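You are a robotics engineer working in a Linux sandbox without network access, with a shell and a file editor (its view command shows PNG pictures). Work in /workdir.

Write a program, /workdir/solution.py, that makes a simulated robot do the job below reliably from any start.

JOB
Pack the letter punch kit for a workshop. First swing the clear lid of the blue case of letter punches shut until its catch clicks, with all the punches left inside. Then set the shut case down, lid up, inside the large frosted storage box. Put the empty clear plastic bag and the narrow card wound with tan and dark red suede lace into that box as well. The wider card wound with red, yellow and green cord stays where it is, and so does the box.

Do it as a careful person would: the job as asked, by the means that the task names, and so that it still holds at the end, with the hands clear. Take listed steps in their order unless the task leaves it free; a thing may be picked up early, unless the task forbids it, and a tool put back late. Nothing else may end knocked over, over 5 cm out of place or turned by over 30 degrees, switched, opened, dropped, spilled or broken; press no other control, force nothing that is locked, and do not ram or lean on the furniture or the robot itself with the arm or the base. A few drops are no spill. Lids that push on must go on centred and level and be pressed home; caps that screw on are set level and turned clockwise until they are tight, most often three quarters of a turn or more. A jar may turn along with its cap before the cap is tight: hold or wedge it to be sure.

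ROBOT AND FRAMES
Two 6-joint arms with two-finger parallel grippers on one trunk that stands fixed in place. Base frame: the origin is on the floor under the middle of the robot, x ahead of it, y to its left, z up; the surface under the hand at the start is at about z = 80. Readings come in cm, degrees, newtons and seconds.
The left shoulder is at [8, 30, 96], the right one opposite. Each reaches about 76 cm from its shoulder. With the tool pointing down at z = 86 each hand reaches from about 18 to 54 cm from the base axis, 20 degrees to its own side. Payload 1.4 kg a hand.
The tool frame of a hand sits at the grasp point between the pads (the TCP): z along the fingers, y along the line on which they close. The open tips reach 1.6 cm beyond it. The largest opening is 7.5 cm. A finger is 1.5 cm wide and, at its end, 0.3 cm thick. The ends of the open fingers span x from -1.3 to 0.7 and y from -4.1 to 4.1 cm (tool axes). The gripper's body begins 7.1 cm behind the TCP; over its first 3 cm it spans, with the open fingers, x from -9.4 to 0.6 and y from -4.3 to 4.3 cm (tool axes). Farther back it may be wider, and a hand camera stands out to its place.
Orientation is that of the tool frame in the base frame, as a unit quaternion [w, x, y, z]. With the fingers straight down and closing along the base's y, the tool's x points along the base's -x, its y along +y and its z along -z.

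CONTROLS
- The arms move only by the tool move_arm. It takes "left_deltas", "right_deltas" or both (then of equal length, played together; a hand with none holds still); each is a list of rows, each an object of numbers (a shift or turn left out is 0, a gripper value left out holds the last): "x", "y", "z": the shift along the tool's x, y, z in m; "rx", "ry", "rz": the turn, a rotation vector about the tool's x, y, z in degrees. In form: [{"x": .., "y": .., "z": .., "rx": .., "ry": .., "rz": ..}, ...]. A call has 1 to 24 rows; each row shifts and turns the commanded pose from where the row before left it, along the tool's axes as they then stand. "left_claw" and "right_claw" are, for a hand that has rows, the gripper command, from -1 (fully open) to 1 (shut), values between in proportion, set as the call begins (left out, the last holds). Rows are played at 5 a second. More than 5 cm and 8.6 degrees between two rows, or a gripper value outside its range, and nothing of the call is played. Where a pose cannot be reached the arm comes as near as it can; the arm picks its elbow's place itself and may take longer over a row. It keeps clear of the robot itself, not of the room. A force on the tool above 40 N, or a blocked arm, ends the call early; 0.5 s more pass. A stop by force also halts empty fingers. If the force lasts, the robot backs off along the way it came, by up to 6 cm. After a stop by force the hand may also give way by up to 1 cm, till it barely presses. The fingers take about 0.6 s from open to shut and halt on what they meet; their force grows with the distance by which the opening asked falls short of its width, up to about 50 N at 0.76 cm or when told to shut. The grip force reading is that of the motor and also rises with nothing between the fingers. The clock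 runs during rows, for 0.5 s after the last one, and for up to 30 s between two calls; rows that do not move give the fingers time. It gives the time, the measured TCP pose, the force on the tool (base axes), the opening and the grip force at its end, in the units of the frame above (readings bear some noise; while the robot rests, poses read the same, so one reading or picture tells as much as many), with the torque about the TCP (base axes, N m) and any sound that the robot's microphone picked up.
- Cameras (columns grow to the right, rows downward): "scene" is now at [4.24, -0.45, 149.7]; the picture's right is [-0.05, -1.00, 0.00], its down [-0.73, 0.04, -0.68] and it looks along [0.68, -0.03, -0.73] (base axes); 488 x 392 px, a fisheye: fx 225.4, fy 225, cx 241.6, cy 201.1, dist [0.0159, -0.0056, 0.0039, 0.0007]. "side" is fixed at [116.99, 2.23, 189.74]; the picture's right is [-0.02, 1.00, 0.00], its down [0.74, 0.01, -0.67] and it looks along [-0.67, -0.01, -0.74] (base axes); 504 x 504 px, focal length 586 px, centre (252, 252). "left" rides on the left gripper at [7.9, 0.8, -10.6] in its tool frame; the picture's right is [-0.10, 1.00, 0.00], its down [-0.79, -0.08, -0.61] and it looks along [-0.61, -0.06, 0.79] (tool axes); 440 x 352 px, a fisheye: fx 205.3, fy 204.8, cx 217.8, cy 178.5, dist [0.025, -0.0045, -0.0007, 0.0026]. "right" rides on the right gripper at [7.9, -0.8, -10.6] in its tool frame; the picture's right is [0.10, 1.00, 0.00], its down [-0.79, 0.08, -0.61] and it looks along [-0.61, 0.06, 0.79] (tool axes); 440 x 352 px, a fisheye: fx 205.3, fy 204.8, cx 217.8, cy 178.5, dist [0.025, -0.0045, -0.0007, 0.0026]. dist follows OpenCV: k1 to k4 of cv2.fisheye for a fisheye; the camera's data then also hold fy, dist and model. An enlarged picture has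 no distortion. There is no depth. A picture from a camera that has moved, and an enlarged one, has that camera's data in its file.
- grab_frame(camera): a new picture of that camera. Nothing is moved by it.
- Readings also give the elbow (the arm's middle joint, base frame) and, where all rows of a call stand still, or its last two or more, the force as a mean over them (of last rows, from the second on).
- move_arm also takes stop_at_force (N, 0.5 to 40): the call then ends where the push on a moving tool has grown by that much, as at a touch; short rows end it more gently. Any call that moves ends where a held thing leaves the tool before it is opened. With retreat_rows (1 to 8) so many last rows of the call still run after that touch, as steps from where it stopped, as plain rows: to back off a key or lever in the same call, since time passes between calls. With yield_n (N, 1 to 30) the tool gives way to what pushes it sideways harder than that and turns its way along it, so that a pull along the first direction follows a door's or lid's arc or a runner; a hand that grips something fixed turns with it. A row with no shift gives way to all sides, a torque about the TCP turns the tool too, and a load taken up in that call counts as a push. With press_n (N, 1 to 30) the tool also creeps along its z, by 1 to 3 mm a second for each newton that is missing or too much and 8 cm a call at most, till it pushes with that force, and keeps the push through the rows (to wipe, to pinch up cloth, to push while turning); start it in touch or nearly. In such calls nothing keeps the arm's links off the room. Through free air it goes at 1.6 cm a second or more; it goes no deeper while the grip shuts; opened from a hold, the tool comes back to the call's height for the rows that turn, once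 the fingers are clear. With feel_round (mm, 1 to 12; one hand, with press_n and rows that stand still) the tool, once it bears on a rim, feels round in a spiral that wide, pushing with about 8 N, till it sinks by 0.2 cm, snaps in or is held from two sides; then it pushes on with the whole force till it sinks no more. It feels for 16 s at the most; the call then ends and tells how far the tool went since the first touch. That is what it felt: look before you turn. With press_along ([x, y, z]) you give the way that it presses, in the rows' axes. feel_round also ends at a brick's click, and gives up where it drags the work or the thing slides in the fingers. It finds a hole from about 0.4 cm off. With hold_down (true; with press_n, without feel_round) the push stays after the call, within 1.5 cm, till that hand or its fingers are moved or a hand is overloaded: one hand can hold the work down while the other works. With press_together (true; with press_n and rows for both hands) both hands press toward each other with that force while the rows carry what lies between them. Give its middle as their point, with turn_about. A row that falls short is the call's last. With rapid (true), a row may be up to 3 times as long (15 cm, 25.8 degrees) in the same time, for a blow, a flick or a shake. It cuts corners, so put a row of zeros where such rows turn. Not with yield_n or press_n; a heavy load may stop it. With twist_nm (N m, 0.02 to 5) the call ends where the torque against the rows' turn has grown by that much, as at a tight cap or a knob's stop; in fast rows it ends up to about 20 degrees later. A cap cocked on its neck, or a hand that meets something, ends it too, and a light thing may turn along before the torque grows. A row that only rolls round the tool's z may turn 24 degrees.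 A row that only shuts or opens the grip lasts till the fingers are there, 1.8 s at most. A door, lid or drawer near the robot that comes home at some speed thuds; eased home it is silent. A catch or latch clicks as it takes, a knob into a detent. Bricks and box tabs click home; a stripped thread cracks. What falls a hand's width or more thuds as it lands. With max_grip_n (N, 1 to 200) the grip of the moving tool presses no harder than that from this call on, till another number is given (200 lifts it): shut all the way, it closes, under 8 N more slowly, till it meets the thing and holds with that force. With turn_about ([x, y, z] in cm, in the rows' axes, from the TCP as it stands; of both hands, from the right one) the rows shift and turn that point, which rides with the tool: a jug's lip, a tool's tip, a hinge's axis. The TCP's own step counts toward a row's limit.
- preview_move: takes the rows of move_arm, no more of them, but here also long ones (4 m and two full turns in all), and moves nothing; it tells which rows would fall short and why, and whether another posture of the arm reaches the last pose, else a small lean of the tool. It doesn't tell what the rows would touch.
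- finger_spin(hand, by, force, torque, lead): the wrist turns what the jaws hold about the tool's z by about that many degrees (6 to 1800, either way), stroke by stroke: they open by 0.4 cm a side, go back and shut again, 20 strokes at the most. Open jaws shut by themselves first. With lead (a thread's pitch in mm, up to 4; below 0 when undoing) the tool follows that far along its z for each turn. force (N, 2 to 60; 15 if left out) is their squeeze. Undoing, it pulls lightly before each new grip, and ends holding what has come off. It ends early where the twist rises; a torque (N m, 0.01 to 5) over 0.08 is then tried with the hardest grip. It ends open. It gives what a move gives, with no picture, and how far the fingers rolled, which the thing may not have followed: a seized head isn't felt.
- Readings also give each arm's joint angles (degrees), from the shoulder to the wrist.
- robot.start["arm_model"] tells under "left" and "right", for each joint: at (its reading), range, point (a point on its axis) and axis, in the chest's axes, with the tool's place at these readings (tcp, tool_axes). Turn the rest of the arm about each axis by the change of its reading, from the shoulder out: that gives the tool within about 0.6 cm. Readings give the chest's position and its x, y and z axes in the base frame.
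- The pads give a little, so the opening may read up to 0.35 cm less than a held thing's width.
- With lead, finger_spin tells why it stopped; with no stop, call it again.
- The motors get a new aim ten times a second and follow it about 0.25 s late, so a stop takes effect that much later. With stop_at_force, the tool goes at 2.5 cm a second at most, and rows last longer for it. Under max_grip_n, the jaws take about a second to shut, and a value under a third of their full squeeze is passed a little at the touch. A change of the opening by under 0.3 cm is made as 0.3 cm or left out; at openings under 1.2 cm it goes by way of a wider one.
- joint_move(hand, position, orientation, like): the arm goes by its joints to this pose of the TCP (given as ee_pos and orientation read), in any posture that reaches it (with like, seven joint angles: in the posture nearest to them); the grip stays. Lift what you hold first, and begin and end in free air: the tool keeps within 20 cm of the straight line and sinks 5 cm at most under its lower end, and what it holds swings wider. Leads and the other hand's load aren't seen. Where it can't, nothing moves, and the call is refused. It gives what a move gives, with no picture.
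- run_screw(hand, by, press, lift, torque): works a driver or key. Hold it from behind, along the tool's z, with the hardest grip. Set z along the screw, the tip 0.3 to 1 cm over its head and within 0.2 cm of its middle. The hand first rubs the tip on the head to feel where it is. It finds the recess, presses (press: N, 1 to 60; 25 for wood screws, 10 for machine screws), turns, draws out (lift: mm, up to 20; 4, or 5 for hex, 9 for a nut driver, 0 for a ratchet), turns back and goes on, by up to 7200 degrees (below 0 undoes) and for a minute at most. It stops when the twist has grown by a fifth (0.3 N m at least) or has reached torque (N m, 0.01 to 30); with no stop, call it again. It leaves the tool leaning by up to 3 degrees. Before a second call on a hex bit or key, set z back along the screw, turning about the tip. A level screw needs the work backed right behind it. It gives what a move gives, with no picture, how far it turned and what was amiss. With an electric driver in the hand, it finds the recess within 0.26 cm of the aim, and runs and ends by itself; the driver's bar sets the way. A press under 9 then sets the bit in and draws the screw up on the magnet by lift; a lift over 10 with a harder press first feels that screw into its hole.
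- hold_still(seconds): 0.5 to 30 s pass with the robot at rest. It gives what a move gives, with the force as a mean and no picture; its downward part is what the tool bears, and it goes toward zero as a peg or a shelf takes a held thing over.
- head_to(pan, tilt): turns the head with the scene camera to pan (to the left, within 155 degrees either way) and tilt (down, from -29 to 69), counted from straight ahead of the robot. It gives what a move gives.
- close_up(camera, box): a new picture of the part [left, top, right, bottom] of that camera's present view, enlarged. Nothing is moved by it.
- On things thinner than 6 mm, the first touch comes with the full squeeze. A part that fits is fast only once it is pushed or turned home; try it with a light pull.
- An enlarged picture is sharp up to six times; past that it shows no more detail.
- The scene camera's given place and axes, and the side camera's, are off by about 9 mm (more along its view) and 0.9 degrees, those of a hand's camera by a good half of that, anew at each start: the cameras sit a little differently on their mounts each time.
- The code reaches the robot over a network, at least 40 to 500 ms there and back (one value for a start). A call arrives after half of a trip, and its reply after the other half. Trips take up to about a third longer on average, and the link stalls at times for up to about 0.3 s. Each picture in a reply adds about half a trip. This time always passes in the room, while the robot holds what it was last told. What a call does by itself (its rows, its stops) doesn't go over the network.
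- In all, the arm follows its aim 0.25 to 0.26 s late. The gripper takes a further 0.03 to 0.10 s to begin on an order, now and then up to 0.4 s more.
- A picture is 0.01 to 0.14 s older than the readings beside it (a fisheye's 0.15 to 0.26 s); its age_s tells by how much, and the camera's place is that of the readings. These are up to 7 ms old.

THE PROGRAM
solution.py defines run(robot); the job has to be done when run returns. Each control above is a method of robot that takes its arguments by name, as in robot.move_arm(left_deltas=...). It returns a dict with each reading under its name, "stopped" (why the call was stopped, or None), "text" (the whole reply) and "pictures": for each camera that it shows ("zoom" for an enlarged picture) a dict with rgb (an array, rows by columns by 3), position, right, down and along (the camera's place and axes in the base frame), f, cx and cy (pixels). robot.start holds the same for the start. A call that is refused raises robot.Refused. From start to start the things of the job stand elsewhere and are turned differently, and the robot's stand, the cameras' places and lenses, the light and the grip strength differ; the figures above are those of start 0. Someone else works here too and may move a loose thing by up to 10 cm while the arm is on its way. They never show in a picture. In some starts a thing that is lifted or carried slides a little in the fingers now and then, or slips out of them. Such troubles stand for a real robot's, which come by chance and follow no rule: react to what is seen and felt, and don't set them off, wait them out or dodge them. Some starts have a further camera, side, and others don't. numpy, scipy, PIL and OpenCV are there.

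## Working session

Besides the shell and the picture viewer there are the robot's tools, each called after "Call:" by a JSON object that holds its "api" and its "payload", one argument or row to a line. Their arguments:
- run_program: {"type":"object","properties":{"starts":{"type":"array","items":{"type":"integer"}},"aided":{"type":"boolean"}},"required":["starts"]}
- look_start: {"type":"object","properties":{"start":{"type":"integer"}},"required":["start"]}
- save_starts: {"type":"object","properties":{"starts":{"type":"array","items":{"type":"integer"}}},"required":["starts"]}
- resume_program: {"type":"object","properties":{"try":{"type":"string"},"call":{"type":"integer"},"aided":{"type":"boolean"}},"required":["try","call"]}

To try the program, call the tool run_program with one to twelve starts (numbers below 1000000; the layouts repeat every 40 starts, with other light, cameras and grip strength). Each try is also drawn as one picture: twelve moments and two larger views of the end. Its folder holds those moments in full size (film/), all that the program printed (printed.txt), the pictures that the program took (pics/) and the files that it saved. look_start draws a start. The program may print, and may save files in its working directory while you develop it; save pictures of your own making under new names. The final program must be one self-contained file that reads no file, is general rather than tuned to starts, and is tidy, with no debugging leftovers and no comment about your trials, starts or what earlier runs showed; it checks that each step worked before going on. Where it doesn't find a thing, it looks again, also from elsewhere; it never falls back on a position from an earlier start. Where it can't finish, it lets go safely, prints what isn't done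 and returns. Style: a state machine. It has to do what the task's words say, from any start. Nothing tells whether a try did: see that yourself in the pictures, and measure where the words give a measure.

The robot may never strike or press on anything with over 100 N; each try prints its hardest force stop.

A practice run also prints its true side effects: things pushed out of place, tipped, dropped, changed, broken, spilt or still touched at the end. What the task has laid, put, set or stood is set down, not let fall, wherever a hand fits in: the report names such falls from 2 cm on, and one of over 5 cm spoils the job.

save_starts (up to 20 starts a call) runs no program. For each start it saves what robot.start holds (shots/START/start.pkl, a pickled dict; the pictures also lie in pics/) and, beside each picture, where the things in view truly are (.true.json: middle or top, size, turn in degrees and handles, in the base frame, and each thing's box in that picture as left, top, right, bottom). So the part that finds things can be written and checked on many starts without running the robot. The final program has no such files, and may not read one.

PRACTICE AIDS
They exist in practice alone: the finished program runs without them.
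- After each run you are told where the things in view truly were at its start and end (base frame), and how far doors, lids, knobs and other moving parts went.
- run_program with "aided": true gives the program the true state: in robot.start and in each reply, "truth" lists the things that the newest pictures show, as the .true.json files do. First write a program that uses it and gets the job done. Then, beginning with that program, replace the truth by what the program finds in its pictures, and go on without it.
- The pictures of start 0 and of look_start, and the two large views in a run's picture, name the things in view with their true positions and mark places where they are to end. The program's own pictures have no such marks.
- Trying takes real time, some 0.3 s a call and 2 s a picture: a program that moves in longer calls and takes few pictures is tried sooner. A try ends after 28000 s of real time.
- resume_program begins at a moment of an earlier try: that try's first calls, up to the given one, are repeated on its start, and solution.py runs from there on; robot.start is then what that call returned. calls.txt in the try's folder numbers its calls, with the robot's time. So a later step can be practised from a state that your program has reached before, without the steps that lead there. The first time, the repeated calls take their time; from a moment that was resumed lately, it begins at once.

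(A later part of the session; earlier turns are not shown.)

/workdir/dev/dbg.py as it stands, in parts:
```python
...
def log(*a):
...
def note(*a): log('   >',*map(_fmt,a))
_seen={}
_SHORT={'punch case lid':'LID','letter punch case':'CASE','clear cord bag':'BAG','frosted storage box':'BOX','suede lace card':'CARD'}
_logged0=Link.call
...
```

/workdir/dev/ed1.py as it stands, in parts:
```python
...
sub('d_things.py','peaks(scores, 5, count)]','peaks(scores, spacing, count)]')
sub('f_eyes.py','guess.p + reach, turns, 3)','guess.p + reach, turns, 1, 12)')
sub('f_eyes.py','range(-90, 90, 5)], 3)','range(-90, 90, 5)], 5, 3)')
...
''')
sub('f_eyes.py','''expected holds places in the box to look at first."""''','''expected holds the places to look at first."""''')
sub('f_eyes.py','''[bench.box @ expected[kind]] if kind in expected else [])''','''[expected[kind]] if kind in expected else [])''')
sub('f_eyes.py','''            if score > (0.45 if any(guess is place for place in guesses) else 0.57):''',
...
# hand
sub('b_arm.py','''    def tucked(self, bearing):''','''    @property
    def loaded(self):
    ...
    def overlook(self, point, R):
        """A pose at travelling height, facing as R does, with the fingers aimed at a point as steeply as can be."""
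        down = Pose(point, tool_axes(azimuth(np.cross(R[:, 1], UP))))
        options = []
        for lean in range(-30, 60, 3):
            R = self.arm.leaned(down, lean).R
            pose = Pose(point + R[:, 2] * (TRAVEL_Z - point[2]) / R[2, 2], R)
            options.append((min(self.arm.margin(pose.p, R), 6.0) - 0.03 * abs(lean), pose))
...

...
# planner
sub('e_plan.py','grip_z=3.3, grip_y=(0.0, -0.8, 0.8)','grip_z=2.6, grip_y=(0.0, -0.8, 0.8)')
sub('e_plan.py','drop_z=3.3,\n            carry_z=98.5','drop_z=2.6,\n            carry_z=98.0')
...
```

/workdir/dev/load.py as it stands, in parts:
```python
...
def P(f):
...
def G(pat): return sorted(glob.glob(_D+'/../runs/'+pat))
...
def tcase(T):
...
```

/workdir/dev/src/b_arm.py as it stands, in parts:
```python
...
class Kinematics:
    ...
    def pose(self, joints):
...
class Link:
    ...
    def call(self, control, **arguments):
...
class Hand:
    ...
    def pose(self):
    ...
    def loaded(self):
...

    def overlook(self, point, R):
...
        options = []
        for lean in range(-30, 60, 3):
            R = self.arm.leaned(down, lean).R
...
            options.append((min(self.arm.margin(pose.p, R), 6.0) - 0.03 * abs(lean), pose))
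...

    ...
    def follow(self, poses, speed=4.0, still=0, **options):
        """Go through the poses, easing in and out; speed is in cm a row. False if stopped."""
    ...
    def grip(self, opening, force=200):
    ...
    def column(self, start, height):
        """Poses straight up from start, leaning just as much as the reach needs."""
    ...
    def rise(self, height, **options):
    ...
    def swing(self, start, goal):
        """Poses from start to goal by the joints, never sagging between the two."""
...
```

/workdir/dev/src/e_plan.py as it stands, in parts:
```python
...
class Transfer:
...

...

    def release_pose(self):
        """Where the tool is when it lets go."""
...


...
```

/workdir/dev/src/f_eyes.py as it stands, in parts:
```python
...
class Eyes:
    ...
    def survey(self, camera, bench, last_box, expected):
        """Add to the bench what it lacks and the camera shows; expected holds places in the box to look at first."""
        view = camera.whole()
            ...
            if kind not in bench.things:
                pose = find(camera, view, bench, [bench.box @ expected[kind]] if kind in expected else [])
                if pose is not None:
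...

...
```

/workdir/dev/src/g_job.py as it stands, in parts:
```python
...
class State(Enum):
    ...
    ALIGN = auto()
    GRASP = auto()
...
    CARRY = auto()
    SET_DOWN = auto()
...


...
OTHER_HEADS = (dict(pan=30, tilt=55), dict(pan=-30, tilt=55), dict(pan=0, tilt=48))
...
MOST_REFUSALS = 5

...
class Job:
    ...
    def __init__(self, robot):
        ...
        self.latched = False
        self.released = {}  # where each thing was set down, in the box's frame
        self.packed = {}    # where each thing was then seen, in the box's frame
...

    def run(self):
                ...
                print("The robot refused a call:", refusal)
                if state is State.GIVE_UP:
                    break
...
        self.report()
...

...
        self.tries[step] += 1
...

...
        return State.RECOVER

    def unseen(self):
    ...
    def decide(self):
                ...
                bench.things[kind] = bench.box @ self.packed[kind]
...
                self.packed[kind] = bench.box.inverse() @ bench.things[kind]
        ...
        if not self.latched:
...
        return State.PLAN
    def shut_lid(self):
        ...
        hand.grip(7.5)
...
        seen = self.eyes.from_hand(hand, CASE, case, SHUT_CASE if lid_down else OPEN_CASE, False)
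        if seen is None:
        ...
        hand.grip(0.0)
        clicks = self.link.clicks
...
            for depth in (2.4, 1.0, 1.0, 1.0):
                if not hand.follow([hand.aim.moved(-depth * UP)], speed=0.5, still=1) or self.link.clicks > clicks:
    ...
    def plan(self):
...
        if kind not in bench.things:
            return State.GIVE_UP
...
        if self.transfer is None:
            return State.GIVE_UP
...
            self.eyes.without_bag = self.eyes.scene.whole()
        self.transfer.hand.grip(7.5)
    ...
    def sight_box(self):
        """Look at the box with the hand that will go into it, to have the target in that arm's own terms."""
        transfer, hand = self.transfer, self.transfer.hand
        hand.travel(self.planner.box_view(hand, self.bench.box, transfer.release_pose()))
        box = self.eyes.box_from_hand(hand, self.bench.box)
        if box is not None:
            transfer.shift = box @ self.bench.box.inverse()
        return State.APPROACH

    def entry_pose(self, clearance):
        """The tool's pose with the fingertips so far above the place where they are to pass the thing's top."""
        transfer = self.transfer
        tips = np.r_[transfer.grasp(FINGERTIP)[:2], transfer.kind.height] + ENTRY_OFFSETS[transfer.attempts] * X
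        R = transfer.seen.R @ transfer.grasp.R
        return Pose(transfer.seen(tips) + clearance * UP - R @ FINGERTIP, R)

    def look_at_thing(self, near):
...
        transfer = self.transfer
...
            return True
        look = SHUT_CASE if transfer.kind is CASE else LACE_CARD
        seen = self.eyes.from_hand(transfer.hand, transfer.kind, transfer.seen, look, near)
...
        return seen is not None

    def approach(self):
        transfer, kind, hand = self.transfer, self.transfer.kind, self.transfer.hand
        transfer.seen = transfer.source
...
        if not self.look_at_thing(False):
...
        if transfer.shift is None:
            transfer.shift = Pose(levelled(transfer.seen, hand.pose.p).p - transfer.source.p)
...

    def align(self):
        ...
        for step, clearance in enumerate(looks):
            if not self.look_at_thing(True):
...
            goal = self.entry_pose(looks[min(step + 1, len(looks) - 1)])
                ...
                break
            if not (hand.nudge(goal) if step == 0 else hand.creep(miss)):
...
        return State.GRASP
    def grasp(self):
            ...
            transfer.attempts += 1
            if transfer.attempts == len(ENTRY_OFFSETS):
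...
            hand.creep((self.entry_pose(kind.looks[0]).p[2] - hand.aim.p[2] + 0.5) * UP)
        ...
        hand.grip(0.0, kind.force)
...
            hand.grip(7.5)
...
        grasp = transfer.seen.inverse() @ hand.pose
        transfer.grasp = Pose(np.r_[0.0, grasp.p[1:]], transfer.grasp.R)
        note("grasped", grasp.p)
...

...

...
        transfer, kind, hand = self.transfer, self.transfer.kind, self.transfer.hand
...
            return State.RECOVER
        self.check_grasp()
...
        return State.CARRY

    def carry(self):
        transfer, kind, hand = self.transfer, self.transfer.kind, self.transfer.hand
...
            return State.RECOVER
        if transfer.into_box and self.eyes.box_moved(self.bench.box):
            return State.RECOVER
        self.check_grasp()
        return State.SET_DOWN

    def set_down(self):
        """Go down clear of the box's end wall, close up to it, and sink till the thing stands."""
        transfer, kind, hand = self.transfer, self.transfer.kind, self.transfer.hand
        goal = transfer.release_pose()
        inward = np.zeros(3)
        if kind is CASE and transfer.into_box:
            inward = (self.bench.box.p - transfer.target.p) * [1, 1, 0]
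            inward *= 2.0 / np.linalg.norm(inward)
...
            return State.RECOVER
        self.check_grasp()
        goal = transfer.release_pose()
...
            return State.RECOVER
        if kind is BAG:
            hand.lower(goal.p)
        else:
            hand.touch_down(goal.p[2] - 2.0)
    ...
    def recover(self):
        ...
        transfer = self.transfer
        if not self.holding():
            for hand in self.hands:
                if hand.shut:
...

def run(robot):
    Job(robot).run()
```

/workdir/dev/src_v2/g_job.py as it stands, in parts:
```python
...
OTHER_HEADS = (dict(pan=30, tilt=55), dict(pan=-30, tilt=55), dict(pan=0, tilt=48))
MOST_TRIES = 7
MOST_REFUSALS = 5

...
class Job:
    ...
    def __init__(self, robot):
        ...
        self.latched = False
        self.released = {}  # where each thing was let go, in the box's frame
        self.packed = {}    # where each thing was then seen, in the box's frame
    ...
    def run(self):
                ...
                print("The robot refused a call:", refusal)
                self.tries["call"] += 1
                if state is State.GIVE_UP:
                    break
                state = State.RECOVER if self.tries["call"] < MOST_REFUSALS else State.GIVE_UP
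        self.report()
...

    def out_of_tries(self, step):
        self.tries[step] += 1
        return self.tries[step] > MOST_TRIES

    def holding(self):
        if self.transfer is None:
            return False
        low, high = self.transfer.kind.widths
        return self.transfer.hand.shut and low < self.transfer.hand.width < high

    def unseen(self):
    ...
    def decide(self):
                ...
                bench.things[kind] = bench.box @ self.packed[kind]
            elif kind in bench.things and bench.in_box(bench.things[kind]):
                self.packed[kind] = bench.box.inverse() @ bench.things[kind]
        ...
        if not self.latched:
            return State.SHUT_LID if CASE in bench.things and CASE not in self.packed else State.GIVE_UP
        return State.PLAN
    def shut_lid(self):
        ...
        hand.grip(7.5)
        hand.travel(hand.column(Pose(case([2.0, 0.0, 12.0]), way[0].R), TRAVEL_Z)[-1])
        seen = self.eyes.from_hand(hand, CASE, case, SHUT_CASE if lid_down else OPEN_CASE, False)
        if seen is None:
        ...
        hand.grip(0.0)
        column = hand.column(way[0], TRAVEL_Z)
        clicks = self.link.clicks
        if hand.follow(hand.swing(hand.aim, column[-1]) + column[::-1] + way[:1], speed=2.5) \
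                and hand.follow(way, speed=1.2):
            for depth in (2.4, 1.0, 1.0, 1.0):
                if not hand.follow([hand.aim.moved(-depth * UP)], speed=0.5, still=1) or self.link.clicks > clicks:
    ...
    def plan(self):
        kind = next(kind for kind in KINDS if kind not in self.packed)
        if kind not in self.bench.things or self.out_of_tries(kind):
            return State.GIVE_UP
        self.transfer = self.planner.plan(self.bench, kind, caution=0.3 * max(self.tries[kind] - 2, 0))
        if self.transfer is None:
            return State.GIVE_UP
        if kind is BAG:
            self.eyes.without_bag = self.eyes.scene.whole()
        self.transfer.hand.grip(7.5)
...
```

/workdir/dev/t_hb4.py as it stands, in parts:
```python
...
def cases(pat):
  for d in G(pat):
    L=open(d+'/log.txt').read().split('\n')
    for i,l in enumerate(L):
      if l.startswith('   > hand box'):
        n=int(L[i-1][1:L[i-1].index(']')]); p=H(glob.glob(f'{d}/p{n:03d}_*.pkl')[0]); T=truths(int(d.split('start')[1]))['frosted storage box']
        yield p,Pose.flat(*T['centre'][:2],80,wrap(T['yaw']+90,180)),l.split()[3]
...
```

```bash
cd /workdir/dev; cat > ed2.py <<'EOF'
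from sub import sub
sub('f_eyes.py','''expected holds the places to look at first."""''','''expected holds places in the box to look at first."""''')
sub('f_eyes.py','''[expected[kind]] if kind in expected else [])''','''[bench.box @ expected[kind]] if kind in expected else [])''')
sub('b_arm.py','''        return self.shut and self.width > 0.05
''','''        return self.shut and self.width > 0.05 and self.link.readings[self.side + "_finger_force"] > 2.0
''')
sub('b_arm.py','''        """A pose at travelling height, facing as R does, with the fingers aimed at a point as steeply as can be."""
        down = Pose(point, tool_axes(azimuth(np.cross(R[:, 1], UP))))
''','''        """A pose at travelling height, facing as R does, from which the camera looks steeply down on a point."""
        yaw = azimuth(np.cross(R[:, 1], UP))
        down = Pose(point - 2 * heading(yaw), tool_axes(yaw))
''')
sub('b_arm.py','pose = Pose(point + R[:, 2] * (TRAVEL_Z - point[2]) / R[2, 2], R)','pose = Pose(down.p + R[:, 2] * (TRAVEL_Z - point[2]) / R[2, 2], R)')
J='g_job.py'
sub(J,'    GRASP = auto()\n','    GRASP = auto()\n    LIFT = auto()\n')
sub(J,'MOST_TRIES = 7\n','MOST_TRIES = 12\nMOST_REGRASPS = 3\n')
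sub(J,'# where each thing was let go, in','# where each thing was set down, in')
sub(J,'''                self.tries["call"] += 1
                if state is State.GIVE_UP:
                    break
                state = State.RECOVER if self.tries["call"] < MOST_REFUSALS else State.GIVE_UP''',
'''                if state is State.GIVE_UP:
                    break
                state = State.GIVE_UP if self.out_of_tries("call", MOST_REFUSALS) else State.RECOVER''')
sub(J,'''    def out_of_tries(self, step):
        self.tries[step] += 1
        return self.tries[step] > MOST_TRIES

    def holding(self):
        if self.transfer is None:
            return False
        low, high = self.transfer.kind.widths
        return self.transfer.hand.shut and low < self.transfer.hand.width < high
''','''    def out_of_tries(self, step, most=MOST_TRIES):
        self.tries[step] += 1
        return self.tries[step] > most

    def grasp_failed(self):
        self.planner.failed.append(self.transfer)
        return State.RECOVER
''')
sub(J,'''            elif kind in bench.things and bench.in_box(bench.things[kind]):''','''            elif kind in bench.things and kind in self.released and bench.in_box(bench.things[kind]):''')
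sub(J,'''            return State.SHUT_LID if CASE in bench.things and CASE not in self.packed else State.GIVE_UP''',
'''            on_table = CASE in bench.things and not bench.in_box(bench.things[CASE])
            return State.SHUT_LID if on_table else State.GIVE_UP''')
sub(J,'''        hand.travel(hand.column(Pose(case([2.0, 0.0, 12.0]), way[0].R), TRAVEL_Z)[-1])
''','''        hand.travel(hand.overlook(case([1.0, 0.0, 3.0]), way[0].R))
''')
sub(J,'''        column = hand.column(way[0], TRAVEL_Z)
        clicks = self.link.clicks
        if hand.follow(hand.swing(hand.aim, column[-1]) + column[::-1] + way[:1], speed=2.5) \\
                and hand.follow(way, speed=1.2):
''','''        clicks = self.link.clicks
        if hand.come_down(way[0].moved(6 * UP), 2.5) and hand.lower(way[0].p) < 1.5 and hand.follow(way, speed=1.2):
''')
sub(J,'''        kind = next(kind for kind in KINDS if kind not in self.packed)
        if kind not in self.bench.things or self.out_of_tries(kind):
            return State.GIVE_UP
        self.transfer = self.planner.plan(self.bench, kind, caution=0.3 * max(self.tries[kind] - 2, 0))
        if self.transfer is None:
            return State.GIVE_UP
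        if kind is BAG:
''','''        """Plan for the next thing. One that has dropped into the box is taken up again and set down properly."""
        bench, kind = self.bench, next(kind for kind in KINDS if kind not in self.packed)
        if kind not in bench.things:
            return State.GIVE_UP
        self.released.pop(kind, None)
        dropped_in = bench.in_box(bench.things[kind])
        self.transfer = None if self.out_of_tries(kind) else self.planner.plan(bench, kind)
        if self.transfer is None and dropped_in:
            print(f"The {kind.name} dropped into the box and could not be set down anew.")
            self.released[kind] = bench.box.inverse() @ bench.things[kind]
            return State.DECIDE
        if self.transfer is None:
            return State.GIVE_UP
        if kind is BAG and not dropped_in:
''')
sub(J,'''        transfer = self.transfer
        look = SHUT_CASE if transfer.kind is CASE else LACE_CARD
        seen = self.eyes.from_hand(transfer.hand, transfer.kind, transfer.seen, look, near)
        if seen is not None and not (near and transfer.kind is BAG):
            transfer.seen = seen
        return seen is not None
''','''        """Update the thing's pose from the hand. The clear bag only shows from well above, against bare wood."""
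        transfer = self.transfer
        if transfer.kind is BAG and (near or self.bench.in_box(transfer.source)):
            return True
        look = SHUT_CASE if transfer.kind is CASE else LACE_CARD
        seen = self.eyes.from_hand(transfer.hand, transfer.kind, transfer.seen, look, near)
        transfer.seen = seen or transfer.seen
        return seen is not None
''')
sub(J,'''        transfer, hand = self.transfer, self.transfer.hand
        transfer.seen = transfer.source
        hand.travel(hand.column(self.entry_pose(transfer.kind.looks[0]), TRAVEL_Z)[-1])
        if not self.look_at_thing(False):
            return State.SURVEY
        if transfer.shift is None:
            transfer.shift = Pose(levelled(transfer.seen, hand.pose.p).p - transfer.source.p)
        hover = self.entry_pose(transfer.kind.looks[0])
        arrived = hand.follow(hand.column(hover, TRAVEL_Z)[::-1] + [hover], speed=2.5, still=1)
        return State.ALIGN if arrived else State.SURVEY
''','''        transfer, kind, hand = self.transfer, self.transfer.kind, self.transfer.hand
        transfer.seen = transfer.source
        if transfer.shift is not None and self.bench.in_box(transfer.source):
            transfer.seen = transfer.shift @ transfer.source
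        hand.travel(hand.overlook(transfer.seen(kind.height * UP), transfer.seen.R @ transfer.grasp.R))
        if not self.look_at_thing(False):
            return self.grasp_failed()
        if transfer.shift is None:
            transfer.shift = Pose(levelled(transfer.seen, hand.pose.p).p - transfer.source.p)
        return State.ALIGN if hand.come_down(self.entry_pose(kind.looks[0]), 2.5) else self.grasp_failed()
''')
sub(J,'''            if not self.look_at_thing(True):
                return State.SURVEY''','''            if not self.look_at_thing(True):
                return self.grasp_failed()''')
sub(J,'''else hand.creep(miss)):
                return State.SURVEY''','''else hand.creep(miss)):
                return self.grasp_failed()''')
sub(J,'''            if transfer.attempts == len(ENTRY_OFFSETS):
                return State.RECOVER''','''            if transfer.attempts == len(ENTRY_OFFSETS):
                return self.grasp_failed()''')
sub(J,'''        if not self.holding():
            return State.RECOVER
        grasp = transfer.seen''','''        if not kind.widths[0] < hand.width < kind.widths[1]:
            hand.grip(7.5)
            return self.grasp_failed()
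        grasp = transfer.seen''')
sub(J,'''        note("grasped", grasp.p)
        return State.CARRY''','''        note("grasped", grasp.p)
        return State.LIFT''')
s=open('src/g_job.py').read()
a=s.index('    def carry(self):');b=s.index('def run(robot):')
s=s[:a]+'''    def lift(self):
        """Lift the thing straight up. A case that has slid toward the fingertips is put back and gripped anew."""
        transfer, kind, hand = self.transfer, self.transfer.kind, self.transfer.hand
        width, depth = hand.width, transfer.grasp.p[2]
        if not (hand.rise(kind.carry_z + kind.sag, speed=2.0) and hand.rise(kind.carry_z - hand.lag) and hand.loaded):
            return State.RECOVER
        self.check_grasp()
        slid = kind is CASE and (hand.width < width - 0.15 or transfer.grasp.p[2] > depth + 1.2)
        if slid and not self.out_of_tries("regrasp", MOST_REGRASPS):
            transfer.turn_back()
        return State.CARRY

    def carry(self):
        transfer, kind, hand = self.transfer, self.transfer.kind, self.transfer.hand
        above = hand.column(transfer.release_pose().moved((3.0 + kind.sag) * UP), hand.aim.p[2])[-1]
        if not (hand.follow(hand.swing(hand.aim, above), speed=3.0, still=1) and hand.loaded):
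            return State.RECOVER
        if transfer.into_box and self.eyes.box_moved(self.bench.box):
            return State.RECOVER
        self.check_grasp()
        return State.SET_DOWN

    def set_down(self):
        """Go down clear of the box's end wall, close up to it, and sink till the thing stands."""
        transfer, kind, hand = self.transfer, self.transfer.kind, self.transfer.hand
        goal = transfer.release_pose()
        inward = np.zeros(3)
        if kind is CASE and transfer.into_box:
            inward = (self.bench.box.p - transfer.target.p) * [1, 1, 0]
            inward *= 2.0 / np.linalg.norm(inward)
        start = goal.moved(inward + (3.5 + max(kind.sag, -hand.lag)) * UP)
        if not (hand.come_down(start, 1.5) and hand.nudge(goal.moved(inward + 2.5 * UP)) and hand.loaded):
            return State.RECOVER
        self.check_grasp()
        goal = transfer.release_pose()
        if not (hand.nudge(goal.moved(1.6 * UP), 0.6) and hand.nudge(goal.moved(1.2 * UP), 0.6) and hand.loaded):
            return State.RECOVER
        if kind is BAG:
            hand.lower(goal.p)
        else:
            hand.touch_down(goal.p[2] - 2.0)
        note("set down", hand.pose.p - goal.p)
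        return State.RELEASE if hand.pose.p[2] < goal.p[2] + 2.2 else self.grasp_failed()

    def release(self):
        transfer, kind, hand = self.transfer, self.transfer.kind, self.transfer.hand
        if hand.lag > 0.5:
            hand.creep((hand.lag - 0.3) * UP)
        hand.grip(kind.release)
        if self.bench.in_box(transfer.target):
            self.released[kind] = self.bench.box.inverse() @ transfer.target
        hand.follow([hand.aim.moved((kind.height - kind.grip_z + FINGERTIP[2] + 1.8) * UP)], speed=1.0)
        return State.SURVEY

    def holding(self):
        self.link.call("hold_still", seconds=1.0)
        return self.transfer is not None and self.transfer.hand.loaded

    def recover(self):
        """Put a held thing back where it came from, or failing that straight down; then start afresh."""
        transfer = self.transfer
        if not self.holding():
            for hand in self.hands:
                if hand.shut:
                    hand.grip(4.0)
            return State.SURVEY
        if not transfer.putting_back:
            transfer.turn_back()
            return State.LIFT
        transfer.hand.touch_down(TABLE_Z + transfer.kind.grip_z)
        return State.RELEASE

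    def give_up(self):
        if self.holding():
            self.transfer.hand.touch_down(TABLE_Z + self.transfer.kind.grip_z)
            self.release()
        for hand in self.hands:
            hand.park()
        return State.DONE


'''+s[b:]
open('src/g_job.py','w').write(s)
sub('e_plan.py','''    def release_pose(self):''','''    def turn_back(self):
        self.target, self.shift, self.into_box, self.putting_back = self.seen, None, False, True

    def release_pose(self):''')
EOF
python3 ed2.py && ./build.sh dbg.py
cat > t_flip.py <<'EOF'
from load import *
for d in G('015_*'):
    L=open(d+'/log.txt').read().split('\n');o=[]
    for i,l in enumerate(L):
        if l.startswith('   > case '):
            n=int(L[i-1][1:L[i-1].index(']')]); p=P(glob.glob(f'{d}/p{n:03d}_*.pkl')[0])
            if 'letter punch case' not in p.T or p.T['punch case lid'].get('now',0)>20: continue
            T=tcase(p.T);r=[]
            for turn in (0,180):
                s,q=match(SHUT_CASE,p,T.moved(0.0,turn*UP),4,88);r.append(s+0.5*label_pose(p,q)[0])
            o.append(f'{r[0]:.2f}/{r[0]-r[1]:+.2f}')
    print(d[-7:],*o,flush=True)
EOF
python3 t_flip.py
```

```text
start14 1.28/+0.39 1.19/+0.16 1.27/+0.18 1.27/+0.18 1.25/+0.17 1.28/+0.18
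_start3 1.22/+0.24 1.11/+0.36 1.11/+0.35 1.12/+0.36 1.12/+0.36
start45 1.28/+0.34 1.12/+0.13 1.20/+0.08 1.23/+0.10 1.21/+0.09
start47 1.23/+0.33 1.22/+0.28 0.94/+0.18 0.98/+0.22 0.95/+0.19 0.95/+0.19 1.02/+0.22
start48 1.36/+0.33 1.18/+0.38 1.18/+0.39 1.18/+0.38 1.18/+0.39 1.18/+0.39 1.17/+0.36
start49 1.30/+0.37 1.00/+0.17 1.00/+0.17 1.00/+0.17 1.01/+0.17 1.00/+0.17
start52 1.32/+0.37 1.13/+0.28 1.13/+0.28 1.12/+0.27 1.13/+0.28 1.12/+0.27 1.11/+0.27 1.13/+0.28
start55 1.31/+0.37 1.14/+0.14 1.14/+0.14 1.14/+0.14 1.14/+0.14 1.17/+0.22
start57 1.26/+0.35 1.26/+0.35 1.25/+0.34 1.26/+0.35 1.24/+0.33 1.24/+0.33 1.20/+0.24 1.19/+0.23
start58 1.30/+0.48 1.12/+0.30 0.95/+0.13 1.11/+0.29 0.97/+0.12
start63 1.31/+0.39 1.24/+0.22 1.15/+0.29 1.15/+0.29 1.15/+0.29 1.15/+0.29 1.15/+0.29 1.15/+0.26
start78 1.31/+0.36 1.32/+0.34 1.10/+0.37 1.10/+0.37 1.11/+0.37 1.11/+0.37 1.11/+0.37 1.11/+0.38 1.10/+0.36
```

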